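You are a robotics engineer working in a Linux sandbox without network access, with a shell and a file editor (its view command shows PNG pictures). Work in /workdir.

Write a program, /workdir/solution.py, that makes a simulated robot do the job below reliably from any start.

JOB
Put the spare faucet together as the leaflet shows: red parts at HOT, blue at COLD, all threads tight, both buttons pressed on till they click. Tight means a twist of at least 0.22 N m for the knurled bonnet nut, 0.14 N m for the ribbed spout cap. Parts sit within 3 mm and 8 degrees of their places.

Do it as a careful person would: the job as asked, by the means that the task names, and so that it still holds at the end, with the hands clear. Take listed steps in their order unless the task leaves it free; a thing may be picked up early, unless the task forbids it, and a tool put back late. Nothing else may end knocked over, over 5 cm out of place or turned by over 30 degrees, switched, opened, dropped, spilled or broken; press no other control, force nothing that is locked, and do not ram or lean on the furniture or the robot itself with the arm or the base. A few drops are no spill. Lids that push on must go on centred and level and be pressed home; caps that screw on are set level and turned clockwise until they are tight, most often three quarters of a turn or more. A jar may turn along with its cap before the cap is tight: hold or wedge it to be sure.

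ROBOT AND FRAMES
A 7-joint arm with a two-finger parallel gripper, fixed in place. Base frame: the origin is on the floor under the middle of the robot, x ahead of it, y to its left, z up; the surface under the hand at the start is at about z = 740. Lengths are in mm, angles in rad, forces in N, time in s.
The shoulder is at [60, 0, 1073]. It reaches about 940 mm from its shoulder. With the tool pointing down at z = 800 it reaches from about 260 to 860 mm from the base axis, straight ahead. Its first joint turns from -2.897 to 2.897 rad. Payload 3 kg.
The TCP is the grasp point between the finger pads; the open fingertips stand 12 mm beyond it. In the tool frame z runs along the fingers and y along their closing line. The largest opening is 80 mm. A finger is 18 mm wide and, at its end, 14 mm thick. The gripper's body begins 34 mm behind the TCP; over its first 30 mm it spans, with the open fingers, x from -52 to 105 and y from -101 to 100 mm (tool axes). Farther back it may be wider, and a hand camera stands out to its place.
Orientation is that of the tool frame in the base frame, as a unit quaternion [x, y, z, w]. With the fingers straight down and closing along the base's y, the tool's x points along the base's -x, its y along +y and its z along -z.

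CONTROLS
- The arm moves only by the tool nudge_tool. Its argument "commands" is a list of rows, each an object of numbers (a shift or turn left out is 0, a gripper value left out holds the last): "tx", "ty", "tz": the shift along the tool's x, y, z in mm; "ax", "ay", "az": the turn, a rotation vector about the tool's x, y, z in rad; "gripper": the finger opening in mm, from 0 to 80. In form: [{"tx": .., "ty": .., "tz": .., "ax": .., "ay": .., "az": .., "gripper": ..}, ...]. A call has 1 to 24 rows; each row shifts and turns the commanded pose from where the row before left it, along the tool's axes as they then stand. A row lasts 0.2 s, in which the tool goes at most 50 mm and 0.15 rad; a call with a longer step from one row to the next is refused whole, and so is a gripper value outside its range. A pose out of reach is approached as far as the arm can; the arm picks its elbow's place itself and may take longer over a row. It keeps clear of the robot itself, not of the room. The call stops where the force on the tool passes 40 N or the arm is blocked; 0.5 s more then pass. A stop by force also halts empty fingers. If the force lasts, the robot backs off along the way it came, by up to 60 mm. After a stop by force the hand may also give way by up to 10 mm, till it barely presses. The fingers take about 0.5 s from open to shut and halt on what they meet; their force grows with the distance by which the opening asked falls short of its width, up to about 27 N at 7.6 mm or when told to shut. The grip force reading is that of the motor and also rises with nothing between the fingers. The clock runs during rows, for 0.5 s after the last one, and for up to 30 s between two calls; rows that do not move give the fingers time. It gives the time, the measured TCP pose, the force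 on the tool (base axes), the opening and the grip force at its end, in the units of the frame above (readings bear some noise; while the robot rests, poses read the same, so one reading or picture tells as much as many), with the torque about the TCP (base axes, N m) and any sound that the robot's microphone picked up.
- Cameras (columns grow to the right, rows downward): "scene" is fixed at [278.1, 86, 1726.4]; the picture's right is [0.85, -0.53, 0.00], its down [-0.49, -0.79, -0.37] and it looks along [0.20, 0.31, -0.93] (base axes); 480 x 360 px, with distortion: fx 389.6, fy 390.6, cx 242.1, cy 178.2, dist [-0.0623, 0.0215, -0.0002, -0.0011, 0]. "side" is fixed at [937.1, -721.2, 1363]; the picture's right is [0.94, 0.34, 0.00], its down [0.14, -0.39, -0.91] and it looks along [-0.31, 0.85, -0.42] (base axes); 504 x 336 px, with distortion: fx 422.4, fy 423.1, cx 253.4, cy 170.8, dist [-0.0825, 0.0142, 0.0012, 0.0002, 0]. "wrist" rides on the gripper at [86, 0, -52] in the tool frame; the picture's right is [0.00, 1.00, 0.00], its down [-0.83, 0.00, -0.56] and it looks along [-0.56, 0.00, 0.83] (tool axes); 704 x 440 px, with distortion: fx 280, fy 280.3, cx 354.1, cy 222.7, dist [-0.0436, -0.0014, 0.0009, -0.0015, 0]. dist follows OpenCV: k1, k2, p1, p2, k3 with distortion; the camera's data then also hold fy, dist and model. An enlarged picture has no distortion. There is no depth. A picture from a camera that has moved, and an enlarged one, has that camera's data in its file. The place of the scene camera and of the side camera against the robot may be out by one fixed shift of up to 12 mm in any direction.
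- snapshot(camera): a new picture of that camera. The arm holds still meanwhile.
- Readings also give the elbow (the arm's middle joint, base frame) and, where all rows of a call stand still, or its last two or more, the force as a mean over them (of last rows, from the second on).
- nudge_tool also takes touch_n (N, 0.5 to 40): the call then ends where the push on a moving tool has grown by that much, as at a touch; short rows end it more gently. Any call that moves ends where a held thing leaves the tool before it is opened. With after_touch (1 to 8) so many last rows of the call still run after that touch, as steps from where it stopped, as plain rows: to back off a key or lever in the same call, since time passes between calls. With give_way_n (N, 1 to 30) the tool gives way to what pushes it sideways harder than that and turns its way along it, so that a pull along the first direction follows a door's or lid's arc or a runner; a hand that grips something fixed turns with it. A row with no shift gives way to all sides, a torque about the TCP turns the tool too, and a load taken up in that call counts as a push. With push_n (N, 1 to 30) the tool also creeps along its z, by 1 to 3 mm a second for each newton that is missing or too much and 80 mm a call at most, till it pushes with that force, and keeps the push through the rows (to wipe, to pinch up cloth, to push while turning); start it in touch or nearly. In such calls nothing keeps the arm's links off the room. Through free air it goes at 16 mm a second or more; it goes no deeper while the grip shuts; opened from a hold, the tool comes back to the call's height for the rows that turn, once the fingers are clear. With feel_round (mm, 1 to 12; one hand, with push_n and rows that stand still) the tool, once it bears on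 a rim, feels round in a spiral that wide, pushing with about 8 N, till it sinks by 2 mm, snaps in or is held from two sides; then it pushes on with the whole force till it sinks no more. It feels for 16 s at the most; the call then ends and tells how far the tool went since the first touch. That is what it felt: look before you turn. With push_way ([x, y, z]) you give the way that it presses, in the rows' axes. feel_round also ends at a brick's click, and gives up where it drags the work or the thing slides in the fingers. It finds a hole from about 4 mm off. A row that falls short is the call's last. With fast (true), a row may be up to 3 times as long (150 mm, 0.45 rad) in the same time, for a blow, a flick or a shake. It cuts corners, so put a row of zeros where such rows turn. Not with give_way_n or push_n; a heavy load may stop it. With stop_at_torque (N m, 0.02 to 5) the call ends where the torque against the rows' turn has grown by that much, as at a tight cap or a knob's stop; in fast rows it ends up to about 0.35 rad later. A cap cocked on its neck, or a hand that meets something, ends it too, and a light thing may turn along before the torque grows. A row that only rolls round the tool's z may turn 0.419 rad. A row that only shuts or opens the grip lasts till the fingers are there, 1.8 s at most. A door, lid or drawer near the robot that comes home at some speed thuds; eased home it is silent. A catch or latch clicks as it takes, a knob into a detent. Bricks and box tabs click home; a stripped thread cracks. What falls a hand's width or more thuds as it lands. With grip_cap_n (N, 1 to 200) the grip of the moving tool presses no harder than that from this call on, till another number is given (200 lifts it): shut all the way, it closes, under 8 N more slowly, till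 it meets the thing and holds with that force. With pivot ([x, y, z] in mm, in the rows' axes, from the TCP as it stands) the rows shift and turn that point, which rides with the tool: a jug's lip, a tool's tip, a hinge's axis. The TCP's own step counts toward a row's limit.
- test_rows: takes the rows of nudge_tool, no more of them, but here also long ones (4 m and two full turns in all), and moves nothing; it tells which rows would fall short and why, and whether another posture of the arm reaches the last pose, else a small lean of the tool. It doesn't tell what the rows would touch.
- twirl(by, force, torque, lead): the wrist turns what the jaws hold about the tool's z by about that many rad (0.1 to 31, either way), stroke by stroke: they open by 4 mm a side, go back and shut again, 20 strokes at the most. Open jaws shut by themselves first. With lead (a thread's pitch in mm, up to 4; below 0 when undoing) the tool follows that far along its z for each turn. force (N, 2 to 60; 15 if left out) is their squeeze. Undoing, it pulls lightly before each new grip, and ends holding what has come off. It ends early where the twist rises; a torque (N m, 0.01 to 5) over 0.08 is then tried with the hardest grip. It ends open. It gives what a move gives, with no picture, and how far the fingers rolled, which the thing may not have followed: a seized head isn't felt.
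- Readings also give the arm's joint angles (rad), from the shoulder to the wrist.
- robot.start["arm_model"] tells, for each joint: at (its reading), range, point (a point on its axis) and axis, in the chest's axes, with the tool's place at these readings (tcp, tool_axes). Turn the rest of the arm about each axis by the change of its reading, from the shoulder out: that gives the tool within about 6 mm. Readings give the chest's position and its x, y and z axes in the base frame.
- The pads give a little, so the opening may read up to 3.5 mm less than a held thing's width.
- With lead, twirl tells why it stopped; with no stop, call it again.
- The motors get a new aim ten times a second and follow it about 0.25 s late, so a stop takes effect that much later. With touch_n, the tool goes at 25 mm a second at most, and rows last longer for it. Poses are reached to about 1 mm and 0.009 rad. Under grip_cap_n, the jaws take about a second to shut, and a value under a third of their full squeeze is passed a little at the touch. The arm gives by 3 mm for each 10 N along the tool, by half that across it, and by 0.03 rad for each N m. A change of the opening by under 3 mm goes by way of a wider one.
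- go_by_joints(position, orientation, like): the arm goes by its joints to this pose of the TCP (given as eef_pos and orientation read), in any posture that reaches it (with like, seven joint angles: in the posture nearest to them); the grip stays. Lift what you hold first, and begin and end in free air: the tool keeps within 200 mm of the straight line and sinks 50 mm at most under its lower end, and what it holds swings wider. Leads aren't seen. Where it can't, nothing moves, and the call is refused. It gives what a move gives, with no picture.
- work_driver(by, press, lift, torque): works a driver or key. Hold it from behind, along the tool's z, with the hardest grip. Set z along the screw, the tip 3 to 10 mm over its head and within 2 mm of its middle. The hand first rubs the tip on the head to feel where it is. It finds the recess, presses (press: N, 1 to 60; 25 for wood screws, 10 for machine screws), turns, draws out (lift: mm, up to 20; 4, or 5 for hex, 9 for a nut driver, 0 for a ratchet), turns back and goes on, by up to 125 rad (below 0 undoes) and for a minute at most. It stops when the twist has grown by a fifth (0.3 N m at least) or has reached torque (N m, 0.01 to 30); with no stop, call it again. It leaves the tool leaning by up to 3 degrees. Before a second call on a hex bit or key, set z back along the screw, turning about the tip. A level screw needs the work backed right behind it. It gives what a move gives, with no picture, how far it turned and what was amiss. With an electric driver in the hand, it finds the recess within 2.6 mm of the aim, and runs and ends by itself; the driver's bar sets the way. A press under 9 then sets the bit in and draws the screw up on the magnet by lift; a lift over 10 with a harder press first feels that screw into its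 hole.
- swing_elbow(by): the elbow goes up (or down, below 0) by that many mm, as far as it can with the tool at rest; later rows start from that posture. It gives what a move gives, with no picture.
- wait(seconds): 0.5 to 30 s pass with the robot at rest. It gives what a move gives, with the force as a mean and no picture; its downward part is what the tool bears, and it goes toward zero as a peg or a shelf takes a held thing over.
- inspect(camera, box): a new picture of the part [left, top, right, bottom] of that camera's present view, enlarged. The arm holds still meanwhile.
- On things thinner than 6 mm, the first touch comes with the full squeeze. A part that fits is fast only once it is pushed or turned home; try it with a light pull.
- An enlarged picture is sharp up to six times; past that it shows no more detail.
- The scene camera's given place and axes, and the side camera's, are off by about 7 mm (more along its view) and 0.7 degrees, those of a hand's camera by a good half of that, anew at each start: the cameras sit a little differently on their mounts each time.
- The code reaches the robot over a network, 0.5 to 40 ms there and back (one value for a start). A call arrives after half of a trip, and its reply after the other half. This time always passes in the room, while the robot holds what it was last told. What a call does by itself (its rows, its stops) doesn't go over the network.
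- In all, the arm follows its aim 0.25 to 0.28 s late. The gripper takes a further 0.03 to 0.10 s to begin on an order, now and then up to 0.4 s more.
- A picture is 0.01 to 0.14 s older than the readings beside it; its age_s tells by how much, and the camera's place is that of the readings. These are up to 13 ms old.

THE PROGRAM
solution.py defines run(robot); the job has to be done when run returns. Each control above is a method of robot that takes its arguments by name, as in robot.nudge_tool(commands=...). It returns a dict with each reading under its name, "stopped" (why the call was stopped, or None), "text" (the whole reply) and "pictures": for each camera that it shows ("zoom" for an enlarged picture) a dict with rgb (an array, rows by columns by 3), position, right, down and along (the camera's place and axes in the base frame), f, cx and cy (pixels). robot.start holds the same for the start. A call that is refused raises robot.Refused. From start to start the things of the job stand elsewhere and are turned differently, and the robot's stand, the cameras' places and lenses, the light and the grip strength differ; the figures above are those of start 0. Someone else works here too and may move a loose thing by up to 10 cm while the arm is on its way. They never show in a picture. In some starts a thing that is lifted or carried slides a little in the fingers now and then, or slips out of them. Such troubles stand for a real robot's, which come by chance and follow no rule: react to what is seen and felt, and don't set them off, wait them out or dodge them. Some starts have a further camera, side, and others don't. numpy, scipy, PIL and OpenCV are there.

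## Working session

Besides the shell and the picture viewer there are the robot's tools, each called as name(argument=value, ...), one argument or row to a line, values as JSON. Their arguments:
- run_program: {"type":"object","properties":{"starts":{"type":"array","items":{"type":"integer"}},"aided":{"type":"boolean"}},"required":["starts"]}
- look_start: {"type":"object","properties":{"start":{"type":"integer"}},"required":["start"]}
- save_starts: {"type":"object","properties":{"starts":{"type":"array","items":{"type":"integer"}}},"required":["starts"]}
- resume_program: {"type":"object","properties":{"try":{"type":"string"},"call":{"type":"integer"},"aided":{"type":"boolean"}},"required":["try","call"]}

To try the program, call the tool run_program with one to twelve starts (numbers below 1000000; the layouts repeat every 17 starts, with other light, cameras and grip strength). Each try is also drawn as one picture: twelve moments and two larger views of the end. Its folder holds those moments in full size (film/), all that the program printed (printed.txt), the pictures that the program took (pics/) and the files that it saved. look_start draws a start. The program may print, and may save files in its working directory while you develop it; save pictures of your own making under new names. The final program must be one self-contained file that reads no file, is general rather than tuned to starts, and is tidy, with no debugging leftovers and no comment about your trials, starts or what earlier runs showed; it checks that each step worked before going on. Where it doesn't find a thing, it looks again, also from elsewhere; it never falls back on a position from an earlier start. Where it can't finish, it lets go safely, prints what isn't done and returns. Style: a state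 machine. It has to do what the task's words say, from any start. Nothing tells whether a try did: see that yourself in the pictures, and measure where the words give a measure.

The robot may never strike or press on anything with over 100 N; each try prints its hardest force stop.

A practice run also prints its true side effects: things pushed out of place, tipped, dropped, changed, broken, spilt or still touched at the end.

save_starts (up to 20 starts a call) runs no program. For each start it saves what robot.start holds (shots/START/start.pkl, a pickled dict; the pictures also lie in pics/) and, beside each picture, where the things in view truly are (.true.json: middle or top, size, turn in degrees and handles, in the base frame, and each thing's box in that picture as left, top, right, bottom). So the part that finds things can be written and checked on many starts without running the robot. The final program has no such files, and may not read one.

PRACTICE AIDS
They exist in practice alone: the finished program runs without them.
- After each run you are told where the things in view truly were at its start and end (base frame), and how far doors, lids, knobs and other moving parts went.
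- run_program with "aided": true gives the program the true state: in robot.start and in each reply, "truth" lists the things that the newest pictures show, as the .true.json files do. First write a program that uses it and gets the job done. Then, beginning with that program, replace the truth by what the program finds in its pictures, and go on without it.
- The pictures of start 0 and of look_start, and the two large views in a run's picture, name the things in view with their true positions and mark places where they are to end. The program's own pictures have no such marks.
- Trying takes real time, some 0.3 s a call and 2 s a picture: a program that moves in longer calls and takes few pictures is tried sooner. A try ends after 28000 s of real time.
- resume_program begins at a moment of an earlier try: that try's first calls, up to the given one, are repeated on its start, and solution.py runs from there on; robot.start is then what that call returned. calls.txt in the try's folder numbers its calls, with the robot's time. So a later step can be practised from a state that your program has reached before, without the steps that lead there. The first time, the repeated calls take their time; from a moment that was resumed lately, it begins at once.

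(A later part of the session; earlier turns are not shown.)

```bash
cd /workdir && cat src/65_bench.py; cat dev/wrap.py dev/build.sh dev/lg.sh dev/rs.py dev/ed.py dev/show.py
```

```text
# ----------------------------------------------------------------- the bench

class Trouble(Exception):
    """A move or a check went wrong; the message tells how."""


class Bench:
    """The arm among the things on the table: what is known of them, and how to get about."""

    def __init__(self, robot):
        self.arm, self.room = Arm(robot), Room()
        self.body, self.chart = None, None
        self.charted, self.leaflets, self.rest = [], [], []
        self.loose, self.fitted = [], []
        self.mirages, self.bad_grasps = [], []

    @property
    def floor(self):
        """The height of the table as the hand camera sees it."""
        return self.body[2, 3]

    @property
    def ahead(self):
        return heading(self.body[:3, 0])

    def things(self, without=None):
        parts = [part.thing for part in self.fitted + self.loose if part is not without]
        return [(BODY, self.body), *self.rest, *parts]

    def turning(self, tool):
        """How far the wrist has to turn to get to a pose."""
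        return abs(twist_of(tool) - twist_of(self.arm.aim))

    def travel(self, goal, load=NO_POINTS, gap=None):
        """Goes to a pose through free air, no higher and no further round than it must."""
        start, width, things = self.arm.aim, max(self.arm.gap, gap or 0), self.things()
        middle = carry(self.body, (-120, 0, 0))
        middle += level(bearing(middle)) * max(0, 450 - np.linalg.norm((middle - SHOULDER)[:2]))
        routes = [(0.0, [goal])]
        for extra in (0, 30, 60, 100, 160):
            height = max(start[2, 3], goal[2, 3]) + extra
            up, over = (backed(tool, (tool[2, 3] - height) / min(tool[2, 2], -0.7)) for tool in (start, goal))
            routes.append((0.5 + extra / 80, [up, over, goal]))
            for share in (0, 1):
                turns = [pose((*middle[:2], height)) @ spin(share * wrap(bearing(middle) - bearing(tool[:3, 3])))
                         @ pose(turn=tool[:3, :3]) for tool in (up, over)]
                routes.append((2 + extra / 80, [up, *turns, over, goal]))

        def clearance(route):
            path = [tool for a, b in zip([start, *route], route) for tool in glide(a, b, 15.0, 0.15)]
            path = [raised(tool, -8) for tool in path if np.linalg.norm(tool - start) > 0.1]
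            return self.room.clearance(path, width, things, load, least=-1) + 1

        route = best_of(routes, clearance)
        if route is None:
            raise Trouble("there is no clear way for the hand")
        self.go(*route, gap=gap, settle=1)
        if self.arm.contortion > 0.45:
            self.arm.call("swing_elbow", by=300)

    def unwind(self, load=NO_POINTS):
        """Gives a contorted arm its plain posture back, high over the table."""
        if self.arm.contortion > 1.1:
            toward = bearing(carry(self.body, (0, -250, 0)))
            self.travel(tool_pose(SHOULDER + 430 * level(toward), toward), load)
            self.arm.call("go_by_joints", position=self.arm.reply["eef_pos"],
                          orientation=self.arm.reply["orientation"], like=[toward, -0.3, 0, 2.4, 0, 1.1, 0])
            self.arm.aim = self.arm.tool

    def go(self, *goals, **options):
        """A move that nothing should stop."""
        stopped = self.arm.move(*goals, **options)
        short = np.linalg.norm(self.arm.tool[:3, 3] - goals[-1][:3, 3])
        if short > 2.5:
            self.arm.aim = self.arm.tool
        if stopped or short > 12:
            raise Trouble(f"a move fell short ({stopped or 'out of reach'})")

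    def view_from(self, target, distance, wishes):
        """Takes the camera to the best of some (cost, yaw, slant) views of a target; tells if one was clear."""
        tools = [(cost, vantage(target, distance, yaw, slant)) for cost, yaw, slant in wishes]
        tool = best_of([(cost + 0.5 * self.turning(tool), tool) for cost, tool in tools if in_reach(tool, slack=-1)],
                       lambda tool: self.room.clearance([raised(tool, -15)], 80, self.things()) - 3)
        if tool is not None:
            self.travel(tool, gap=80)
        return tool is not None

    def view_from_above(self, target, distance, squarely=0.0):
        """squarely: how much it matters that the picture lies along the table."""
        return self.view_from(target, distance, [(15 * slant + squarely * abs(np.sin(turn)), self.ahead + turn, slant)
                                                 for turn in np.arange(12) * np.pi / 6
                                                 for slant in (0.0, 0.15, 0.3, 0.5, 0.7)])

    def view_about(self, target, distance, yaw, slant):
        return self.view_from(target, distance, [(6 * abs(turn) + 20 * abs(more), yaw + turn, slant + more)
                                                 for turn in np.arange(-0.9, 1, 0.3) for more in (0, -0.15, 0.15)])

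    def look_round(self, target, distance, radius, slant):
        """Pictures of a place from three sides; where there is no room for that, from two, further off."""
        views = []
        for turns, more in (((-1.3, 0.6, 2.5), 0), ((-0.8, 0.8), 50)):
            for turn in turns[::1 if twist_of(self.arm.aim) < 0.6 else -1] if len(views) < 2 else ():
                if self.view_about(target, distance + more, bearing(target) + turn, slant + more / 200):
                    views.append(self.arm.look(target, radius))
        return views

    def survey(self, width=400.0, spacing=230.0):
        """Pictures of the table from above, to this width on both sides of the faucet."""
        low, high = np.maximum(self.chart.low + (110, 150), (-310, -width)), self.chart.high - 150
        ys = spaced(low[1], min(high[1], width), spacing)
        targets = [carry(self.body, (x, y, 0)) for row, x in enumerate(spaced(low[0], width - 340, spacing)[::-1])
                   for y in ys[::(-1) ** row]]
        return [self.arm.look(target, 155) for target in targets if self.view_from_above(target, 300, squarely=4)]

    def draw_chart(self, views):
        """Draws the chart anew, with these further views."""
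        self.charted += views
        self.chart = Chart(self.body, self.charted)
        self.leaflets = self.chart.leaflets()
        self.room.furniture = self.chart.walls() + self.leaflets

    def trust(self, part):
        """A find's score, less the further it lies from the faucet, where other kits may be."""
        return part.score - np.interp(np.linalg.norm(part.middle - self.body[:3, 3]), (420, 540), (0, 0.2))

    def take_stock(self, views, wanted, sought=None):
        """Finds the wanted parts (a Counter of kinds) afresh in these views; the sought kind also if it has fallen."""
        if not views:
            return
        self.loose = [part for part in self.loose if not showing(views, *part.thing)]
        known = [(BODY, self.body), *self.leaflets, *(part.thing for part in self.fitted)]
        self.rest = find_rest(views, self.floor, known) or self.rest

        def admit(finds):
            parts, self.loose = self.loose + finds, []
            for part in sorted(parts, key=self.trust, reverse=True):
                if (self.trust(part) > 0.35 and self.chart.spans(part.middle)
                        and sum(other.kind is part.kind for other in self.loose) < wanted[part.kind]
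                        and sum(part.near(other) for other in self.mirages if other.kind is part.kind) < 2
                        and not any(part.near(other) or part.gap_to(other) < -2.5 for other in self.loose)):
                    self.loose.append(part)

        def sure():
            return [part for part in self.loose if self.trust(part) > 0.52]

        def missing():
            return wanted - Counter(part.kind for part in sure())

        if SWING_SPOUT in missing():
            admit([part for part in find_spout(views, self.floor, known) if part.score > 0.52])
        for kinds, fallen in ((missing(), False), ([sought], True)):
            others = known + self.rest + [part.thing for part in sure()]
            admit([part for kind in kinds if kind in missing() and kind is not SWING_SPOUT
                   for part in find_round(views, kind, self.chart, others, fallen)])
        unseen = [box for box in self.room.clutter if not showing(views, *box)]
        self.room.clutter = unseen + Chart(self.body, views).clutter(self.things() + self.leaflets)

    def free_spots(self, part, turn):
        """Roomy places near a part where it could be set down with this tilt, as (cost, pose) pairs."""
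        shape, low, high = part.kind.shape, self.chart.low, self.chart.high
        local = lattice(np.arange(low[0], high[0], 10), np.arange(low[1], high[1], 10), [8])[:, :, 0]
        grid = carry(self.body, local)
        free = np.min([other.distance(carry(inverse(frame), grid))
                       for other, frame in self.things(part) + self.room.clutter + self.room.furniture], axis=0)
        free = np.minimum(free, np.minimum(local[..., :2] - low, (100, high[1]) - local[..., :2]).min(-1) - 30)
        places = grid[::2, ::2].reshape(-1, 3) - 8 * UP
        far = (np.linalg.norm(places - part.middle, axis=1) / 60
               + np.maximum(abs(np.linalg.norm((places - SHOULDER)[:, :2], axis=1) - 500) - 70, 0) / 12)
        spots = []
        for yaw in np.arange(12) * np.pi / 6:
            frame = laid(shape, spin(yaw) @ turn, np.zeros(3))
            points = carry(inverse(self.body), places[:, None] + carry(frame, shape.hull[::11]))
            spare = remap(free.astype(np.float32), (points[..., 1::-1] - low[::-1]) / 10).min(1)
            costs = np.where(spare > 8, far + np.maximum(55 - spare, 0) / 4, np.inf)
            spots += [(costs[k] + 0.3 * abs(wrap(yaw)), pose(places[k]) @ frame)
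                      for k in np.argsort(costs)[:3] if np.isfinite(costs[k])]
        return spots


# ---------------------------------------------------------- planning a grasp

@dataclass(eq=False)
class Grasp:
    """A way to take a part: its pose in the tool's frame, the width held, and the opening before."""
    held: np.ndarray
    width: float
    opening: float

    def tool_at(self, frame):
        return frame @ inverse(self.held)


def lowest(tool, gap):
    """The heights of the lowest point of the fingers, and of the rest of the hand."""
    return (min(carry(tool, finger.hull)[:, 2].min() for finger in finger_shapes(round(gap))),
            carry(tool, hand_points())[:, 2].min())


def grasps_of(part, hold, turns=24, skews=(0.0,)):
    """(cost, grasp) pairs for one hold of a part: in so many turns about its axis, and so far askew to it."""
    at, axis = carry(part.frame, hold.at), part.frame[:3, :3] @ hold.axis
    upright = abs(axis[2]) > 0.99
    across = part.frame[:3, 1] if upright else unit(np.cross(UP, axis))
    depth = hold.depth if upright else min(hold.depth, 6.0)
    deepest = max(at[2] + depth - FINGERTIP - 1.0 if abs(axis[2]) > 0.7 else 0, TABLE + 1.8)
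    options = []
    for angle, skew, pitch in product(np.arange(turns) * 2 * np.pi / turns, skews, 0.095 * np.arange(-7, 10)):
        closing = unit(pose(turn=angle * axis)[:3, :3] @ across + skew * axis)
        if abs(closing[2]) > 0.52:
            continue
        down = unit(closing[2] * closing - UP)
        tool = pose(at, np.array([np.cross(closing, down), closing, down]).T) @ pose(turn=(0, pitch, 0))
        tool = backed(tool, depth)
        for cost, wider in ((0.0, 14), (2.5, 7)) if in_reach(tool) and in_reach(backed(tool, HOVER)) else ():
            lift = max(deepest - lowest(tool, hold.width + wider)[0], 0)
            grasp = Grasp(inverse(pose(lift * down / down[2]) @ tool) @ part.frame, hold.width, hold.width + wider)
            if lift < 7:
                options.append((cost + hold.cost + 6 * abs(closing[2]) + 10 * abs(skew), grasp))
    return options


HOVER = 70.0


def lean_of(tool):
    return angle_between(tool[:3, 2], -UP)


class Planner:
    """Chooses how to take a part and how to hold the hand where it is to go."""

    def __init__(self, bench, part):
        self.bench, self.part, self.things = bench, part, bench.things(part)
        self.spots = {}

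    def awkwardness(self, grasp):
        """A cost for leaning and turning the hand, and for coming in as it did when a grasp failed."""
        tool = grasp.tool_at(self.part.frame)
        failures = sum(np.linalg.norm((tool - other) * [60, 60, 60, 1]) < 30 for other in self.bench.bad_grasps)
        return 3 * lean_of(tool) + 0.3 * self.bench.turning(tool) + 6 * failures

    def room_for_hand(self, grasp):
        tool = grasp.tool_at(self.part.frame)
        shut = np.concatenate([finger.skin for finger in finger_shapes(round(grasp.width))])
        if distance_to([self.part.thing], carry(tool, shut)) < -2:
            return -np.inf
        way_out = [backed(tool, distance) for distance in (0, 8, 20, 35, HOVER)]
        return min(self.bench.room.clearance(way_out, grasp.opening, self.things),
                   3 * (distance_to([self.part.thing], carry(tool, hand_points())) - 3))

    def room_for_part(self, grasp):
        tool, hull = grasp.tool_at(self.part.frame), self.part.kind.shape.hull
        load = [carry(backed(tool, distance) @ grasp.held, hull) for distance in (8, 20, 35, HOVER)]
        return 4 * distance_to(self.things, np.concatenate(load))

    def sight_to_take(self, grasp):
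        """Counts a part that is hidden from the camera on the way in like a lack of room."""
        eye = carry(backed(grasp.tool_at(self.part.frame), 20), CAMERA_MOUNT[:3, 3])
        points = carry(self.part.frame, self.part.kind.shape.hull[::9])
        hidden = np.any([shape.hides(carry(inverse(frame), points), carry(inverse(frame), eye))
                         for shape, frame in self.things], axis=0)
        return AMPLE - 8 * hidden.mean()

    def seating(self, grasp, seat):
        """The best turn of a seat (a pose on the table under a post) for this grasp, and the room there."""
        kind, twist = self.part.kind, twist_of(grasp.tool_at(self.part.frame))

        def room(frame):
            tools = [grasp.tool_at(raised(frame, height)) for height in (kind.entered, kind.meets + 30)]
            if not all(map(in_reach, tools)):
                return -np.inf
            return 4 * self.bench.room.clearance(tools, grasp.width + 8, self.things)

        frames = [seat @ spin(2 * np.pi * k / kind.ways) for k in range(kind.ways)]
        frame = best_of([(0.3 * abs(twist_of(grasp.tool_at(frame)) - twist), frame) for frame in frames], room)
        return frame, -np.inf if frame is None else room(frame)

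    def to_fit(self, seat):
        """A grasp with which the part can go straight onto its seat, or None."""
        options, kind = [], self.part.kind
        for cost, grasp in grasps_of(self.part, kind.holds[0], 8 if kind is ACRYLIC_KNOB else 24):
            lean = lean_of(grasp.tool_at(seat))
            if lean < 0.58 and self.part.tilt < 0.6:
                options.append((cost + 9 * lean + self.awkwardness(grasp), grasp))
        return best_of(options, self.room_for_hand, self.room_for_part, self.sight_to_take,
                       lambda grasp: self.seating(grasp, seat)[1])

    def righting(self, grasp):
        """The best tilt in which this grasp can set the part down, how far it then drops, and a cost."""
        frame, kind = pose(turn=self.part.frame[:3, :3]), self.part.kind
        whole = turn_of(swing(frame[:3, :3] @ kind.up, UP))
        if self.part.tilt > 2.4:
            tool = grasp.tool_at(frame)
            whole = tool[:3, 1] * np.pi / 2 * np.sign(np.cross(tool[:3, 2], -UP) @ tool[:3, 1] + 1e-6)
        options = []
        for share in (1, 0.94, 0.88, 0.82, 0.76, 0.7, 0):
            turn = pose(turn=share * whole) @ frame
            tool = grasp.tool_at(laid(kind.shape, turn, np.zeros(3)))
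            tips, hand = lowest(tool, grasp.width + 8)
            drop, askew = max(1.8 - tips, 4 - hand, 0), (1 - share) * np.linalg.norm(whole)
            options.append((min(20 * askew, 22) + 0.6 * drop + 2 * lean_of(tool), share, drop, turn))
        cost, _, drop, turn = min(options, key=lambda option: option[0])
        return turn, drop, cost

    def parking(self, grasp):
        """The best pose at which this grasp can set the part down on the table, and the room there."""
        turn, drop, _ = self.righting(grasp)
        key = tuple(np.round(turn[2, :3], 2))
        if key not in self.spots:
            self.spots[key] = self.bench.free_spots(self.part, turn)

        def room(frame):
            tools = [backed(grasp.tool_at(frame), distance) for distance in (0, 30, HOVER)]
            if not all(in_reach(tool, slack=-1) for tool in tools):
                return -np.inf
            return self.bench.room.clearance(tools, grasp.width + 8, self.things)

        frame = best_of([(cost, raised(spot, drop)) for cost, spot in self.spots[key]], room)
        return frame, -np.inf if frame is None else room(frame)

    def to_park(self):
        """A grasp with which the part can be set down in the open, upright if that can be done; or None."""
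        for turns, skews in ((24, [0.0]), (48, [-0.2, -0.1, 0.0, 0.1, 0.2])):
            options = [(cost + self.righting(grasp)[2] + self.awkwardness(grasp), grasp)
                       for hold in self.part.kind.holds for cost, grasp in grasps_of(self.part, hold, turns, skews)]
            grasp = best_of(options, self.room_for_hand, self.room_for_part, lambda grasp: self.parking(grasp)[1])
            if grasp or len(options) > 300:
                return grasp
        return None


# ---- dev wrapper
import pickle as _pk, traceback as _tb, time as _time, sys as _sys
np.set_printoptions(precision=2, suppress=True, linewidth=200)
_LOG = open('log.txt', 'w')
_N = [0]
def L(*a): print(*a, file=_LOG, flush=True)
_view_of = Arm.view_of
def _vo(self, picture):
    v = _view_of(self, picture); _N[0] += 1; v.number = _N[0]
    p = {k: x for k, x in picture.items() if k != 'rgb'}
    p['png'] = cv2.imencode('.png', picture['rgb'])[1]
    f = _sys._getframe(2)
    _pk.dump(dict(picture=p, tool=self.tool, gap=self.gap, error=self.camera.error, cast=self.camera.cast, time=self.reply['time'], by=f.f_code.co_name), open(f'v{_N[0]:03d}.pkl', 'wb'))
    L(f'  pic {_N[0]} by {f.f_code.co_name}')
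    return v
Arm.view_of = _vo
def _aim(self, a):
    f = self.aim
    for row in a.get('commands', []): f = f @ pose([row.get(k, 0) for k in ("tx", "ty", "tz")], [row.get(k, 0) for k in ("ax", "ay", "az")])
    return f
_call = Arm.call
def _c(self, control, **a):
    s = _call(self, control, **a); r = self.reply; lean, yaw = attitude(self.tool)
    L(f"    t{r['time']:.0f} n{len(a.get('commands', []))} {({k: v for k, v in a.items() if k not in ('commands', 'push_way')}) or ''} p{r['eef_pos']} e{self.tool[:3, 3] - _aim(self, a)[:3, 3]} j3 {r['joint angles'][2]:.1f} yaw{yaw:.2f} lean{np.linalg.norm(lean):.2f} F{r['force']} Mz{r['moment'][2]} g{r['finger_gap']}/{r['grip_force']}", r.get('heard') or '', (s or '')[:70], *[v for k, v in r.items() if 'reach' in k and control != 'swing_elbow'])
    return s
Arm.call = _c
_run = run
def run(robot):
    t = _time.time()
    try: _run(robot)
    except Exception: L(_tb.format_exc()); print('CRASH', _tb.format_exc()[-200:])
    print(f'real {_time.time() - t:.0f}s cpu {_time.process_time():.0f}s pics {_N[0]}')
def _f(fr): return f"{fr[:3,3]} yaw{np.degrees(heading(fr[:3,0])):.1f} tilt{np.degrees(angle_between(fr[:3,2],UP)):.1f}"
def _state(name):
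    m = getattr(Job, name)
    def w(self):
        L(f"{name.upper()} {self.steps[0][0].name if self.steps else ''} call{_CALLS[0]}"); t = _time.process_time(); _JOB[:] = [self]
        if name in ('choose', 'search', 'plan', 'aim_spout'): _save(self)
        s = m(self); p = self.part
        if name in ('calibrate', 'search', 'park'):
            L('  body', _f(self.bench.body), 'err', self.arm.camera.error[:3, 3], 'clutter', len(self.bench.room.clutter), 'leaflets', len(self.bench.leaflets), 'rest', len(self.bench.rest))
            for q in self.bench.loose: L('   stock', q.kind.name, _f(q.frame), f'{q.score:.2f}')
        if name in ('locate', 'check', 'screw', 'press'): L('  => part', p.kind.name, _f(p.frame), f'h{p.frame[2,3]-self.bench.floor:.1f} score {p.score:.2f}', _true(p))
        if name in ('plan', 'grasp', 'carry') and self.grip: L('  => held', self.grip.held[:3, 3], self.grip.held[:3, 2], self.grip.opening, 'parks' * self.parks)
        if name == 'next_step' and len(self.steps) in (10, 11): L('  => stems', {k: round(np.degrees(v + self.bench.ahead) % 90, 1) for k, v in self.stems.items()})
        if _time.process_time() - t > 3: L(f'  cpu {_time.process_time() - t:.0f}')
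        return s
    setattr(Job, name, w)
_JOB = []; _CALLS = [0]
for _s in State:
    if _s is not State.DONE: _state(_s.name.lower())
_KINDS = {k.name: k for k, _ in LEAFLET}
def _save(j):
    b = j.bench; P = lambda ps: [(p.kind.name, p.frame, p.score) for p in ps]; B = lambda ts: [([(q.bounds, q.frame) for q in s.pieces], f) for s, f in ts]
    _pk.dump(dict(body=b.body, low=b.chart.low, high=b.chart.high, leaflets=B(b.leaflets), furniture=B(b.room.furniture), clutter=B(b.room.clutter), rest=[f for _, f in b.rest], loose=P(b.loose), fitted=P(b.fitted), mistakes=P(b.mirages), left=len(j.steps), hot=j.hot_side, stems=j.stems, error=j.arm.camera.error, cast=j.arm.camera.cast, aim=j.arm.aim, lens={k: (np.zeros((440, 704, 0)) if k == 'rgb' else v) for k, v in j.arm.lens.items()}, lost=j.lost_at, part=b.loose.index(j.part) if j.part in b.loose else None, reply={k: j.arm.reply[k] for k in ('eef_pos', 'orientation', 'finger_gap', 'time')}), open(f's{_CALLS[0]:04d}.pkl', 'wb'))
def _restore(robot, d):
    robot.start.setdefault('pictures', {}); robot.start['pictures'] = {'wrist': d['lens']}
    j = Job(robot); b = j.bench; P = lambda ps: [Part(_KINDS[n], f, s) for n, f, s in ps]; B = lambda ts: [(Shape(*[Block(*q, frame=g) for q, g in s]), f) for s, f in ts]
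    b.body = d['body']; b.chart = Chart.__new__(Chart); b.chart.low, b.chart.high, b.chart.body = d['low'], d['high'], d['body']
    b.leaflets, b.room.furniture, b.room.clutter = B(d['leaflets']), B(d['furniture']), B(d['clutter']); b.rest = [(SPOUT_REST, f) for f in d['rest']]
    b.loose, b.fitted, b.mirages = P(d['loose']), P(d['fitted']), P(d['mistakes']); j.steps = LEAFLET[16 - d['left']:]; j.hot_side, j.stems = d['hot'], d['stems']
    j.arm.camera.error, j.arm.camera.cast, j.arm.aim, j.lost_at = d['error'], d['cast'], d['aim'], d['lost']; j.part = None if d['part'] is None else b.loose[d['part']]
    return j
_fa = find_again
def find_again(views, part, *a, **k):
    r = _fa(views, part, *a, **k); L('  again', part.kind.name, r.middle - part.middle, f'{r.score:.2f}'); _note(views, part.kind, r.frame); return r
def _note(views, kind, frame):
    for v in views: _NOTES[v.number] = (kind.name, frame)
    _pk.dump(_NOTES, open('notes.pkl', 'wb'))
_NOTES = {}
_fh = find_in_hand
def find_in_hand(view, kind, frame, others):
    _note([view], kind, frame); r = _fh(view, kind, frame, others); T = inverse(view.tool)
    L('  inhand', (T @ r)[:3, 3] - (T @ frame)[:3, 3], turn_of(T @ r @ inverse(T @ frame)), f'{edge_share(view, kind.shape, frame, others) or 0:.2f} -> {edge_share(view, kind.shape, r, others) or 0:.2f}'); _note([view], kind, r); return r
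_la = Job.look_at
def _l(self, kind, frame, *a):
    v = _la(self, kind, frame, *a); _note([v], kind, frame); return v
Job.look_at = _l
_TRUTH = []
def _true(p):
    if not _TRUTH: return ''
    ts = _TRUTH[0]; ts = ts['things'] if isinstance(ts, dict) else ts
    ts = [t for t in ts if t['name'].endswith(p.kind.name)]
    if not ts: return ''
    t = min(ts, key=lambda t: np.linalg.norm(p.middle - t['centre'])); return f"TRUE d{p.middle - t['centre']} {({k: v for k, v in t.items() if k not in ('name', 'centre', 'box', 'handles', 'boxes')})}"
class _R:
    def __init__(s, r): s._r = r; s.start = dict(r.start); s.Refused = r.Refused
    def __getattr__(s, n):
        f = getattr(s._r, n)
        def g(**k):
            _CALLS[0] += 1; r = f(**k)
            if r.get('truth') and r.get('pictures'): _TRUTH[:] = [r['truth']]
            return r
        return g
_print = print
def print(*a, **k):
    _print(*a, **k)
    if 'file' not in k: L('!!', *a)
_run2 = run
def run(robot): _run2(_R(robot))
#!/bin/bash
cd /workdir; cat src/[0-9]*.py > solution.py; for f in "$@"; do cat $f >> solution.py; done; python3 -m py_compile solution.py && wc -l solution.py
#!/bin/bash
# compact log
grep -v "^    t\|^  pic\|^   stock" runs/$1/log.txt | sed "s/'size': \[[^]]*\], //; s/'foot_top_z'/z/; s/'yaw'/y/; s/'tilt'/t/; s/  */ /g" | awk '/^[A-Z_]+ /{ if ($1=="CHOOSE") printf "\n%s", $0; else printf " %s", $1; next} {printf "%s", $0}' | sed 's/=> part [a-z ]*//g; s/again [a-z ]*/ag/g'; echo
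import sys,base64,os
run,call=sys.argv[1],int(sys.argv[2]); state=sys.argv[3] if len(sys.argv)>3 else 'CHOOSE'
d=base64.b64encode(open(f'/workdir/runs/{run}/s{call:04d}.pkl','rb').read()).decode()
open('/tmp/rs.py','w').write(f'''
import base64
_D=_pk.loads(base64.b64decode("{d}")); _CALLS[0]={call}
def _before(j): pass
def _run(robot):
    j=_restore(robot,_D); j.resume=State.{state}
    if not _before(j): j.run()
''')
os.system('/workdir/dev/build.sh dev/wrap.py /tmp/rs.py '+' '.join(sys.argv[4:]))
def sub(f,a,b):
    f='/workdir/src/'+[x for x in __import__('os').listdir('/workdir/src') if x.startswith(str(f))][0]
    s=open(f).read(); assert s.count(a)>=1,(f,a); open(f,'w').write(s.replace(a,b,1))
def between(f,a,b,new):
    f='/workdir/src/'+[x for x in __import__('os').listdir('/workdir/src') if x.startswith(str(f))][0]
    s=open(f).read(); i=s.index(a); j=s.index(b,i) if b else len(s); open(f,'w').write(s[:i]+new+s[j:])
exec(open('/workdir/dev/lib.py').read())
KINDS={k.name:k for k,_ in LEAFLET}
def show(items,cols=4,w=440,tints=False,out='view/a.png',over=True):
    ims=[]
    for run,ns in items:
        notes=pickle.load(open(f'runs/{run}/notes.pkl','rb')) if os.path.exists(f'runs/{run}/notes.pkl') else {}
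        for v in load(run,ns):
            im=bgr(v)
            if v.number in notes and over: im=draw(v,[(KINDS[notes[v.number][0]].shape,notes[v.number][1])])
            for im in [im]+[PAL[v.tints]]*tints:
                im=cv2.resize(im,(w,w*440//704),interpolation=cv2.INTER_AREA); cv2.putText(im,f'{run} {v.number}',(2,12),0,.45,(0,255,255)); ims.append(im)
    mont(out,ims,cols)
if __name__=='__main__' and sys.argv[0].endswith('show.py'):
    items=[]; o={}
    for a in sys.argv[1:]:
        if '=' in a: o[a.split('=')[0]]=int(a.split('=')[1])
        elif '_' in a: items.append((a,[]))
        elif '-' in a: items[-1][1].extend(range(int(a.split('-')[0]),int(a.split('-')[1])+1))
        else: items[-1][1].append(int(a))
    show(items,**o)
```

```bash
cd /workdir && ls runs; grep -n -A14 "^PRESS" runs/015_start10/log.txt | cut -c1-260; grep -n -B6 -A3 "force" runs/015_start0/log.txt | cut -c1-260 | head -80
```

```text
003_start0
004_start0
005_start0
006_start0
007_start0
008_start0
009_start0
010_start0
011_start0
012_start0
012_start1
012_start6
012_start7
013_start10
013_start11
013_start12
013_start13
013_start14
013_start15
013_start2
013_start3
013_start4
013_start5
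013_start8
013_start9
014_start8
015_start0
015_start10
015_start8
016_start8
017_start8
018_start0
700:PRESS red button call486
701-    t679 n2  p[285.6, 576.3, 895.0] yaw0.05 lean0.01 F[0.1, -0.3, -0.2] Mz-0.02 g0.1/16.9  
702-    t680 n3  p[285.4, 576.7, 866.2] yaw0.05 lean0.00 F[-0.9, 1.1, -0.5] Mz-0.02 g0.1/17.1  
703-    t681 n1  p[285.1, 577.2, 866.4] yaw0.05 lean0.00 F[-0.4, 0.7, 0.0] Mz-0.01 g0.1/17.5  
704-    t682 n1  p[286.1, 577.7, 866.5] yaw0.05 lean0.01 F[0.3, 0.5, -0.5] Mz0.04 g0.1/17.2  
705-    t682 n1  p[285.1, 577.0, 866.5] yaw0.05 lean0.00 F[0.1, 0.2, -0.3] Mz0.03 g0.1/18.0  
706-    t683 n1  p[285.6, 578.0, 866.3] yaw0.05 lean0.00 F[0.3, 0.0, 0.7] Mz-0.03 g0.1/18.1  
707-    t687 n21 {'touch_n': 25} p[285.4, 578.5, 862.0] yaw0.05 lean0.00 F[0.0, -1.0, 2.4] Mz0.01 g0.1/17.7  stopped in row 19: the force on the tool changed by as much as was ask
708-    t688 n1  p[286.4, 577.2, 865.6] yaw0.05 lean0.01 F[-0.2, -0.1, 0.3] Mz-0.02 g0.1/16.8  
709-    t689 n1  p[285.1, 577.3, 866.7] yaw0.05 lean0.01 F[-0.1, -1.0, 0.2] Mz0.02 g0.1/17.3  
710-    t694 n21 {'touch_n': 34} p[285.7, 577.4, 861.7] yaw0.05 lean0.01 F[-0.7, -2.3, 4.9] Mz-0.02 g0.1/17.5  stopped in row 21: the force on the tool changed by as much as was ask
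711-    t695 n4  p[284.8, 576.9, 893.1] yaw0.05 lean0.00 F[-0.3, -0.4, 0.6] Mz0.01 g0.1/17.3  
712-    t696 n1  p[285.0, 577.2, 893.1] yaw0.05 lean0.00 F[0.0, 0.6, 0.1] Mz-0.01 g39.9/0.1  
713-  pic 116 by look_at
714-  => part red button [285.47 577.16 835.53] yaw-0.0 tilt0.0 h94.9 score 0.73 TRUE d[0.47 0.16 0.28] {'size': [18.0, 18.0, 14.0], 'yaw': 107.0, 'tilt': 0, 'foot_top_z': [835.0, 849.0]}
--
757:PRESS blue button call524
758-    t726 n2  p[428.3, 433.9, 896.1] yaw3.46 lean0.00 F[-0.3, 0.4, 0.1] Mz-0.03 g0.0/16.5  
759-    t727 n3  p[428.9, 434.1, 867.8] yaw3.46 lean0.00 F[0.3, 0.0, 0.1] Mz0.02 g0.0/16.6  
760-    t728 n1  p[429.0, 434.2, 866.7] yaw3.46 lean0.00 F[-0.1, -0.7, 0.4] Mz0.01 g0.0/16.9  
761-    t728 n1  p[429.2, 433.4, 866.6] yaw3.47 lean0.00 F[-0.8, 0.0, 1.5] Mz0.0 g0.0/16.9  
762-    t732 n21 {'touch_n': 25} p[429.3, 434.1, 860.6] yaw3.47 lean0.00 F[-1.6, -1.0, 2.6] Mz0.04 g0.0/16.5 snap stopped in row 18: the force on the tool changed by as much as was ask
763-    t734 n4  p[429.6, 432.7, 894.8] yaw3.46 lean0.01 F[-0.1, 0.3, -0.6] Mz-0.01 g0.0/16.5  
764-    t735 n1  p[429.6, 432.7, 894.8] yaw3.46 lean0.01 F[-0.5, -0.2, 0.0] Mz0.01 g40.0/0.0  
765-  pic 124 by look_at
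766-  => part blue button [429.02 433.87 834.26] yaw15.0 tilt0.0 h93.6 score 0.72 TRUE d[ 0.02 -0.13  0.01] {'size': [18.0, 18.0, 14.0], 'yaw': -162.0, 'tilt': 0, 'foot_top_z': [834.0, 848.0]}
767-NEXT_STEP blue button call532
768-CHOOSE diverter call532
769-LOCATE diverter call532
770-    t736 n5  p[346.2, 301.8, 854.1] yaw3.29 lean0.03 F[0.2, -0.1, 0.4] Mz0.03 g80.1/0.0  
771-  pic 125 by look_round
211-    t163 n2  p[610.1, 356.5, 833.3] yaw2.36 lean0.01 F[0.7, 1.0, 0.3] Mz0.01 g16.0/27.1  
212-  pic 46 by look_at
213-  inhand [0. 0. 0.] [0. 0. 0.] 0.76 -> 0.76
214-  => held [-0.49  0.01 15.84] [ 0.   -0.01 -1.  ] 31.4 
215-INSERT rubber seat call104
216-    t164 n2  p[610.1, 356.4, 825.8] yaw2.36 lean0.01 F[-0.3, -0.4, 0.0] Mz-0.01 g16.0/27.0  
217:    t166 n7 {'touch_n': 6} p[610.4, 356.5, 818.6] yaw2.36 lean0.01 F[-0.1, 0.2, 0.3] Mz-0.03 g16.0/27.4  stopped in row 5: the force on the tool changed by as much as was aske
218-    t168 n1  p[610.2, 356.4, 818.6] yaw2.36 lean0.01 F[-0.3, -0.8, -0.1] Mz-0.02 g25.6/0.6  
219-    t169 n4  p[610.1, 355.6, 865.0] yaw2.36 lean0.01 F[-0.1, -0.2, -0.3] Mz-0.01 g25.3/0.0  
220-CHECK rubber seat call108
--
503-INSERT rubber seat call200
504-    t296 n2  p[607.0, 151.7, 824.4] yaw0.78 lean0.51 F[-0.4, -0.2, -0.6] Mz0.02 g16.2/26.7  
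505-    t297 n1  p[607.0, 151.3, 824.5] yaw0.79 lean0.51 F[0.9, 0.6, 0.2] Mz0.0 g16.2/26.5  
506-    t297 n1  p[607.0, 151.3, 824.5] yaw0.79 lean0.51 F[1.3, 0.4, 0.3] Mz-0.03 g16.2/26.6  
507-    t298 n1  p[607.8, 150.8, 825.5] yaw0.79 lean0.52 F[-0.7, 0.7, 0.2] Mz-0.03 g16.2/27.1  
508-    t299 n1  p[606.8, 151.2, 824.4] yaw0.79 lean0.51 F[-0.7, -0.3, -0.1] Mz-0.03 g16.2/27.3  
509:    t300 n7 {'touch_n': 6} p[607.0, 151.1, 821.0] yaw0.79 lean0.51 F[0.5, -1.2, 0.3] Mz0.02 g16.2/27.3  stopped in row 5: the force on the tool changed by as much as was aske
510:    t302 n3 {'push_n': 8, 'feel_round': 3, 'push_way': [0.4902632461183582, 0.00038628778439936395, 0.8715743228705386]} p[607.2, 150.6, 821.0] yaw0.79 lean0.51 F[-0.5, -0.5, 0.4] Mz-0.02 g16.2/27.4  stopped in row 3: the force on the tool passed its limit
511:    t304 n10 {'touch_n': 6} p[607.3, 150.6, 821.0] yaw0.79 lean0.51 F[0.0, 0.2, 0.0] Mz-0.02 g16.2/27.2  stopped in row 3: the force on the tool changed by as much as was aske
512-    t305 n4  p[606.1, 150.7, 850.7] yaw0.79 lean0.51 F[0.1, 0.2, 0.7] Mz0.0 g16.2/26.9  
513-!! INSERT: the rubber seat did not go on
514-  pic 82 by look_at
515-  inhand [0. 0. 0.] [0. 0. 0.] 0.81 -> 0.81
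516-PARK rubber seat call210
517-  pic 83 by look_at
518-  inhand [0. 0. 0.] [0. 0. 0.] 0.80 -> 0.80
519-    t307 n6  p[468.3, 93.1, 816.6] yaw1.31 lean0.51 F[-0.4, -0.9, -0.2] Mz0.01 g16.2/26.9  
520-    t309 n4  p[478.9, 127.2, 770.6] yaw1.31 lean0.51 F[1.5, -0.1, -0.3] Mz0.0 g16.2/26.8  
521:    t311 n8 {'touch_n': 3} p[479.2, 127.8, 756.2] yaw1.31 lean0.51 F[0.1, 0.8, 0.2] Mz0.0 g16.2/27.0  stopped in row 8: the force on the tool changed by as much as was aske
522-    t312 n1  p[479.2, 127.8, 756.2] yaw1.31 lean0.51 F[0.1, 0.3, -0.1] Mz0.02 g25.2/0.1  
523-    t314 n6  p[468.6, 95.5, 818.4] yaw1.31 lean0.51 F[-0.5, -0.3, -0.3] Mz-0.01 g25.2/0.1  
524-    t317 n14  p[471.0, 133.5, 929.7] yaw2.81 lean0.20 F[0.2, -1.2, 0.0] Mz0.03 g80.0/0.1  
--
577-  inhand [0. 0. 0.] [0. 0. 0.] 0.72 -> 0.72
578-  => held [-0.68 -0.06 15.8 ] [ 0. -0. -1.] 31.4 
579-INSERT rubber seat call242
580-    t348 n2  p[610.2, 153.4, 824.7] yaw2.88 lean0.00 F[0.7, 0.1, 0.2] Mz-0.02 g16.0/26.9  
581-    t349 n1  p[610.9, 152.9, 824.9] yaw2.88 lean0.00 F[0.0, -0.5, -0.9] Mz-0.02 g16.0/27.2  
582-    t350 n1  p[610.7, 153.3, 825.1] yaw2.88 lean0.00 F[-0.2, -0.9, 0.5] Mz0.01 g16.0/27.0  
583:    t351 n7 {'touch_n': 6} p[611.0, 153.3, 818.4] yaw2.88 lean0.00 F[-0.1, -0.6, -0.2] Mz0.0 g16.0/27.0  stopped in row 6: the force on the tool changed by as much as was aske
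584-    t352 n1  p[610.2, 153.8, 818.3] yaw2.89 lean0.00 F[0.3, -0.9, -0.4] Mz-0.03 g25.0/0.0  
585-    t354 n4  p[610.2, 154.2, 863.6] yaw2.89 lean0.00 F[-0.4, -0.5, -0.4] Mz0.0 g25.0/0.0  
586-CHECK rubber seat call248
--
630-INSERT red cartridge call275
631-    t397 n2  p[610.5, 355.8, 836.9] yaw-0.53 lean0.01 F[0.2, 0.1, -0.4] Mz0.02 g11.8/26.9  
632-    t397 n1  p[610.6, 357.0, 837.2] yaw-0.52 lean0.00 F[0.5, -0.7, -0.2] Mz-0.01 g11.8/26.4  
633-    t398 n1  p[610.3, 357.2, 836.9] yaw-0.53 lean0.01 F[-0.3, -0.2, -0.3] Mz0.01 g11.8/27.0  
634-    t399 n1  p[610.0, 356.4, 837.1] yaw-0.53 lean0.00 F[-0.8, 0.4, -0.1] Mz0.01 g11.8/27.4  
635-    t400 n1  p[609.8, 356.4, 836.8] yaw-0.53 lean0.00 F[0.2, 0.2, -1.0] Mz0.0 g11.8/27.0  
636:    t402 n7 {'touch_n': 6} p[610.2, 356.9, 821.7] yaw-0.52 lean0.01 F[-0.1, -0.7, 0.5] Mz0.01 g11.8/27.3  stopped in row 7: the force on the tool changed by as much as was aske
637-    t403 n1  p[610.2, 356.9, 821.7] yaw-0.52 lean0.01 F[0.2, 0.4, -0.4] Mz0.01 g20.9/0.2  
638-    t404 n4  p[610.0, 356.9, 866.6] yaw-0.52 lean0.01 F[0.0, -0.3, 0.0] Mz-0.01 g20.9/0.1  
639-CHECK red cartridge call283
--
717-INSERT bonnet nut call327
718-    t466 n2  p[610.4, 356.2, 858.3] yaw3.92 lean0.01 F[0.5, 0.8, 0.0] Mz0.02 g34.8/27.1  
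719-    t467 n1  p[610.5, 356.1, 860.3] yaw3.92 lean0.01 F[-0.3, -0.1, -0.7] Mz0.02 g34.8/27.2  
720-    t468 n1  p[609.5, 356.6, 860.0] yaw3.92 lean0.01 F[0.3, -0.2, 0.3] Mz0.04 g34.8/27.0  
721-    t468 n1  p[610.0, 357.6, 859.6] yaw3.93 lean0.01 F[0.3, 0.2, 0.0] Mz0.02 g34.8/26.8  
722-    t469 n1  p[609.6, 357.0, 860.2] yaw3.93 lean0.00 F[0.8, -0.5, -0.9] Mz-0.02 g34.8/26.9  
723:    t474 n18 {'touch_n': 6} p[609.7, 356.7, 818.4] yaw3.93 lean0.00 F[-0.4, 0.0, 0.4] Mz0.0 g34.8/26.8  stopped in row 18: the force on the tool changed by as much as was ask
724-    t474 n1  p[609.4, 355.7, 818.5] yaw3.93 lean0.00 F[-0.4, -0.8, -1.2] Mz-0.04 g44.1/0.1  
725-    t476 n4  p[608.5, 356.1, 863.1] yaw3.93 lean0.00 F[-0.8, 0.1, 0.1] Mz-0.01 g44.1/0.0  
726-CHECK bonnet nut call335
--
821-  pic 125 by look_at
822-  inhand [0. 0. 0.] [0. 0. 0.] 0.91 -> 0.91
823-  => held [ 1.86 -0.03 14.69] [-0.09 -0.   -1.  ] 49.6 
824-INSERT bonnet nut call413
825-    t599 n2  p[610.3, 154.8, 860.6] yaw1.31 lean0.10 F[0.3, 0.2, -1.0] Mz-0.01 g35.1/27.1  
826-    t600 n1  p[609.9, 154.1, 859.6] yaw1.31 lean0.09 F[0.0, -0.7, 0.2] Mz0.03 g35.1/27.4  
827:    t604 n18 {'touch_n': 6} p[609.9, 153.2, 818.3] yaw1.31 lean0.09 F[-0.1, 0.2, 0.5] Mz-0.01 g35.1/26.6  stopped in row 18: the force on the tool changed by as much as was ask
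828-    t606 n1  p[609.9, 153.2, 818.3] yaw1.31 lean0.09 F[0.3, -0.4, -0.7] Mz0.02 g44.3/0.1  
829-    t607 n4  p[608.6, 149.2, 863.0] yaw1.31 lean0.09 F[1.0, 0.6, -0.5] Mz-0.01 g44.3/0.1  
830-CHECK bonnet nut call418
--
922-    t720 n2  p[608.2, 356.9, 873.0] yaw0.80 lean0.01 F[0.4, 0.0, -0.6] Mz-0.02 g44.4/27.3  
923-    t721 n1  p[609.0, 356.3, 875.0] yaw0.79 lean0.01 F[-0.5, 0.5, -0.4] Mz0.02 g44.4/26.8  
```

```bash
cd /workdir && sed -n 670,700p runs/015_start10/log.txt | cut -c1-260; sed -n 735,757p runs/015_start10/log.txt | cut -c1-260; grep -n -A14 "^PRESS" runs/015_start0/log.txt | cut -c1-260; grep -n "part acrylic" runs/015_start10/log.txt | cut -c1-250; ls runs/015_start10 | grep -v "^v"
```

```text
GRASP red button call464
    t657 n4 {'touch_n': 5} p[189.3, 493.2, 757.7] yaw-0.00 lean0.01 F[0.2, -0.1, 1.1] Mz-0.01 g32.2/0.0  
    t658 n1  p[189.5, 493.1, 757.9] yaw-0.00 lean0.01 F[0.5, 0.2, 0.5] Mz0.0 g32.2/0.0  
    t658 n1  p[190.8, 494.0, 758.2] yaw0.00 lean0.01 F[-0.6, 0.7, -0.1] Mz-0.02 g32.2/0.2  
    t659 n1  p[190.8, 493.9, 758.1] yaw0.00 lean0.00 F[0.5, 0.4, 0.5] Mz0.01 g32.2/0.1  
    t660 n1  p[189.7, 493.3, 757.9] yaw0.00 lean0.01 F[-0.2, -0.2, 0.1] Mz0.03 g32.2/0.0  
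    t661 n1  p[189.7, 493.3, 757.9] yaw0.00 lean0.01 F[0.1, -0.5, 0.1] Mz0.04 g17.0/22.3  
  pic 113 by look_at
    t662 n4  p[189.4, 493.4, 827.1] yaw0.00 lean0.01 F[-0.3, -1.1, 0.1] Mz-0.05 g17.0/21.9  
  => held [-0.04 -0.06 17.34] [ 0. -0. -1.] 32 
CARRY red button call472
    t664 n5  p[285.7, 578.0, 888.4] yaw0.00 lean0.01 F[0.1, -0.3, 0.5] Mz0.0 g17.0/22.3  
    t664 n2  p[285.0, 578.3, 871.1] yaw0.00 lean0.01 F[0.0, 0.2, 0.1] Mz-0.01 g17.0/22.1  
  pic 114 by look_at
  inhand [ 0.67 -0.02 -0.31] [ 0.    0.04 -0.  ] 0.73 -> 0.85
  => held [ 0.63 -0.08 17.03] [-0.04 -0.   -1.  ] 32 
INSERT red button call475
    t666 n2  p[285.5, 578.0, 862.6] yaw0.00 lean0.03 F[0.3, 0.8, 0.3] Mz0.0 g17.0/21.8  
    t666 n1  p[285.3, 578.2, 862.9] yaw0.00 lean0.04 F[0.0, -0.2, -0.8] Mz0.02 g17.0/21.6  
    t667 n1  p[284.4, 577.8, 862.7] yaw0.00 lean0.04 F[-0.5, -0.5, 0.6] Mz0.02 g17.0/22.1  
    t668 n1  p[285.0, 577.8, 862.4] yaw0.00 lean0.04 F[-0.4, 0.0, 0.0] Mz-0.02 g17.0/22.2  
    t668 n1  p[285.5, 576.7, 862.4] yaw0.00 lean0.04 F[0.5, -0.1, -0.9] Mz0.02 g17.0/22.1  
    t670 n5 {'touch_n': 6} p[286.6, 577.2, 859.0] yaw0.00 lean0.04 F[0.1, 0.2, 1.3] Mz0.01 g17.0/22.0  stopped in row 5: the force on the tool changed by as much as was aske
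    t675 n3 {'push_n': 8, 'feel_round': 3, 'push_way': [0.041972776468377486, 0.00803831845014983, 0.9990864184203634]} p[284.7, 577.4, 853.4] yaw0.00 lean0.03 F[-0.2, 0.1, 0.2] Mz-0.01 g17.0/21.7  stopped in row 3: it sank and bears again, or is held from two
    t676 n1 {'touch_n': 6} p[284.8, 577.5, 853.4] yaw0.00 lean0.03 F[0.5, -1.2, 2.5] Mz-0.03 g17.0/22.1  stopped in row 1: the force on the tool changed by as much as was aske
    t677 n1  p[284.8, 577.4, 853.3] yaw0.00 lean0.03 F[0.4, 0.5, -0.6] Mz0.02 g26.1/0.0 snap 
    t678 n4  p[283.4, 576.8, 898.0] yaw0.00 lean0.03 F[-0.4, 1.0, -0.5] Mz0.0 g26.1/0.0  
CHECK red button call485
  pic 115 by look_at
  => part red button [285.47 577.52 835.75] yaw-0.0 tilt0.0 h95.1 score 0.73 TRUE d[0.47 0.52 0.5 ] {'size': [18.0, 18.0, 14.0], 'yaw': 107.0, 'tilt': 0, 'foot_top_z': [835.0, 849.0]}
PRESS red button call486
    t713 n1  p[476.9, 286.1, 758.6] yaw3.15 lean0.01 F[0.6, -0.1, 0.8] Mz0.02 g17.0/22.2  
  pic 121 by look_at
    t714 n4  p[477.5, 285.9, 829.5] yaw3.15 lean0.01 F[-0.2, -0.1, -0.3] Mz-0.02 g17.0/22.0  
  => held [ 0.15 -0.12 18.  ] [ 0.    0.01 -1.  ] 32 
CARRY blue button call512
    t716 n5  p[428.4, 434.5, 888.5] yaw3.41 lean0.01 F[0.2, -0.3, 0.1] Mz0.0 g17.0/22.4  
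    t717 n2  p[428.7, 434.3, 871.8] yaw3.41 lean0.01 F[0.4, 1.2, -0.1] Mz0.03 g17.0/22.1  
  pic 122 by look_at
  inhand [ 0.74 -0.   -0.37] [ 0.    0.04 -0.  ] 0.72 -> 0.84
  => held [ 0.89 -0.13 17.63] [-0.04  0.01 -1.  ] 32 
INSERT blue button call515
    t718 n2  p[428.3, 433.5, 862.2] yaw3.41 lean0.04 F[0.6, 0.0, 0.2] Mz0.01 g17.0/21.9  
    t719 n1  p[428.1, 433.7, 863.5] yaw3.41 lean0.04 F[0.2, -0.3, 0.1] Mz0.0 g17.0/21.7  
    t719 n1  p[429.5, 433.1, 863.1] yaw3.40 lean0.04 F[-0.3, 0.2, -0.7] Mz-0.01 g17.0/22.0  
    t720 n1  p[428.9, 434.2, 863.3] yaw3.40 lean0.04 F[0.1, 0.1, 0.6] Mz0.01 g17.0/21.6  
    t721 n1  p[429.1, 434.2, 864.2] yaw3.40 lean0.04 F[-0.1, -1.0, -0.7] Mz-0.02 g17.0/22.0  
    t722 n5 {'touch_n': 6} p[429.7, 434.8, 854.0] yaw3.40 lean0.04 F[1.6, -0.9, 1.5] Mz-0.01 g17.0/22.0  
    t723 n1  p[429.3, 434.7, 853.0] yaw3.40 lean0.04 F[-0.2, -0.3, 0.2] Mz-0.02 g26.1/0.0  
    t725 n4  p[430.1, 434.5, 898.8] yaw3.40 lean0.04 F[0.8, -0.4, -1.2] Mz0.01 g26.1/0.0  
CHECK blue button call523
  pic 123 by look_at
  => part blue button [429.04 433.85 836.69] yaw15.0 tilt0.0 h96.0 score 0.66 TRUE d[ 0.04 -0.15  1.44] {'size': [18.0, 18.0, 14.0], 'yaw': -162.0, 'tilt': 0, 'foot_top_z': [835.0, 849.0]}
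PRESS blue button call524
1116:PRESS red button call614
1117-    t883 n2  p[610.0, 356.4, 894.3] yaw-0.83 lean0.00 F[0.2, 0.3, -0.2] Mz0.0 g0.0/21.1  
1118-    t884 n3  p[608.5, 355.6, 866.0] yaw-0.83 lean0.00 F[-0.4, -0.6, 0.5] Mz-0.01 g0.0/21.2  
1119-    t885 n1  p[610.1, 357.2, 867.1] yaw-0.83 lean0.00 F[0.1, 0.1, 0.0] Mz0.03 g0.0/21.2  
1120-    t886 n1  p[610.1, 357.2, 867.3] yaw-0.83 lean0.00 F[-0.2, 0.1, 0.6] Mz0.03 g0.0/21.0  
1121-    t887 n1  p[609.4, 356.8, 866.9] yaw-0.82 lean0.00 F[0.1, -0.2, -0.6] Mz-0.02 g0.0/20.4  
1122-    t887 n1  p[610.1, 356.9, 866.8] yaw-0.82 lean0.00 F[1.1, 0.5, -0.1] Mz0.02 g0.0/20.8  
1123-    t892 n21 {'touch_n': 25} p[611.5, 356.8, 860.4] yaw-0.82 lean0.00 F[-0.9, -0.7, 3.5] Mz0.0 g0.0/20.8 snap stopped in row 20: the force on the tool changed by as much as was ask
1124-    t893 n4  p[610.9, 356.5, 894.1] yaw-0.83 lean0.01 F[-1.2, 0.0, 0.0] Mz-0.01 g0.0/21.1  
1125-    t894 n1  p[611.0, 356.5, 893.9] yaw-0.83 lean0.01 F[0.0, 0.4, 0.0] Mz0.03 g40.1/0.0  
1126-  pic 166 by look_at
1127-  => part red button [609.85 356.57 833.83] yaw-15.0 tilt0.0 h93.6 score 0.74 TRUE d[-0.15 -0.43 -0.42] {'size': [18.0, 18.0, 14.0], 'yaw': 113.0, 'tilt': 0, 'foot_top_z': [834.0, 848.0]}
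1128-NEXT_STEP red button call624
1129-CHOOSE blue button call624
1130-LOCATE blue button call624
--
1171:PRESS blue button call650
1172-    t925 n2  p[609.3, 153.5, 895.1] yaw2.62 lean0.00 F[0.4, -1.5, -0.2] Mz-0.01 g0.0/21.0  
1173-    t926 n3  p[609.2, 154.2, 867.3] yaw2.62 lean0.00 F[0.1, -0.6, -0.2] Mz0.0 g0.0/21.1  
1174-    t927 n1  p[609.8, 153.2, 867.6] yaw2.63 lean0.00 F[0.3, 0.1, -0.6] Mz0.01 g0.0/20.9  
1175-    t928 n1  p[610.0, 153.5, 866.6] yaw2.63 lean0.00 F[-0.1, 0.3, 0.6] Mz0.01 g0.0/21.5  
1176-    t932 n21 {'touch_n': 25} p[609.9, 152.8, 860.5] yaw2.62 lean0.00 F[-1.4, -1.5, 4.1] Mz0.01 g0.0/21.2 snap stopped in row 16: the force on the tool changed by as much as was ask
1177-    t933 n4  p[609.9, 153.4, 894.1] yaw2.63 lean0.00 F[-0.4, -0.5, 0.0] Mz0.05 g0.0/21.1  
1178-    t934 n1  p[609.9, 153.3, 894.3] yaw2.62 lean0.00 F[0.1, 0.1, -0.3] Mz-0.01 g40.0/0.0  
1179-  pic 174 by look_at
1180-  => part blue button [609.89 153.48 833.94] yaw0.0 tilt0.0 h93.7 score 0.74 TRUE d[-0.11  0.48 -0.31] {'size': [18.0, 18.0, 14.0], 'yaw': -173.0, 'tilt': 0, 'foot_top_z': [834.0, 848.0]}
1181-NEXT_STEP blue button call658
1182-CHOOSE diverter call658
1183-LOCATE diverter call658
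1184-    t936 n4  p[610.3, 84.6, 853.6] yaw2.32 lean0.02 F[0.8, 0.0, 0.3] Mz0.04 g79.9/0.1  
1185-  pic 175 by look_round
575:  => part acrylic knob [207.36 245.35 740.65] yaw37.2 tilt0.0 h0.0 score 0.47 TRUE d[0.36 0.35 0.4 ] {'size': [44.0, 44.0, 22.0], 'yaw': 38.0, 'tilt': 0, 'foot_top_z': [740.0, 762.0]}
608:  => part acrylic knob [285.67 577.38 819.16] yaw43.8 tilt0.0 h78.5 score 0.57 TRUE d[-0.33  0.38  0.91] {'size': [44.0, 44.0, 22.0], 'yaw': 43.0, 'tilt': 0, 'foot_top_z': [818.0, 840.0]}
619:  => part acrylic knob [ 66.01 372.18 740.65] yaw19.6 tilt0.0 h0.0 score 0.49 TRUE d[0.01 0.18 0.4 ] {'size': [44.0, 44.0, 22.0], 'yaw': -69.0, 'tilt': 0, 'foot_top_z': [740.0, 762.0]}
651:  => part acrylic knob [429.2  433.77 818.64] yaw-47.8 tilt0.0 h78.0 score 0.54 TRUE d[ 0.2  -0.23  0.39] {'size': [44.0, 44.0, 22.0], 'yaw': -134.0, 'tilt': 0, 'foot_top_z': [818.0, 840.0]}
calls.txt
film
film.png
log.txt
notes.pkl
pics
printed.txt
s0055.pkl
s0061.pkl
s0088.pkl
s0092.pkl
s0120.pkl
s0126.pkl
s0147.pkl
s0155.pkl
s0180.pkl
s0186.pkl
s0262.pkl
s0268.pkl
s0348.pkl
s0355.pkl
s0375.pkl
s0381.pkl
s0404.pkl
s0408.pkl
s0429.pkl
s0435.pkl
s0455.pkl
s0461.pkl
s0499.pkl
s0505.pkl
s0532.pkl
s0538.pkl
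s0560.pkl
s0566.pkl
s0587.pkl
s0593.pkl
s0626.pkl
s0632.pkl
s0657.pkl
s0688.pkl
s0728.pkl
solution.py
```

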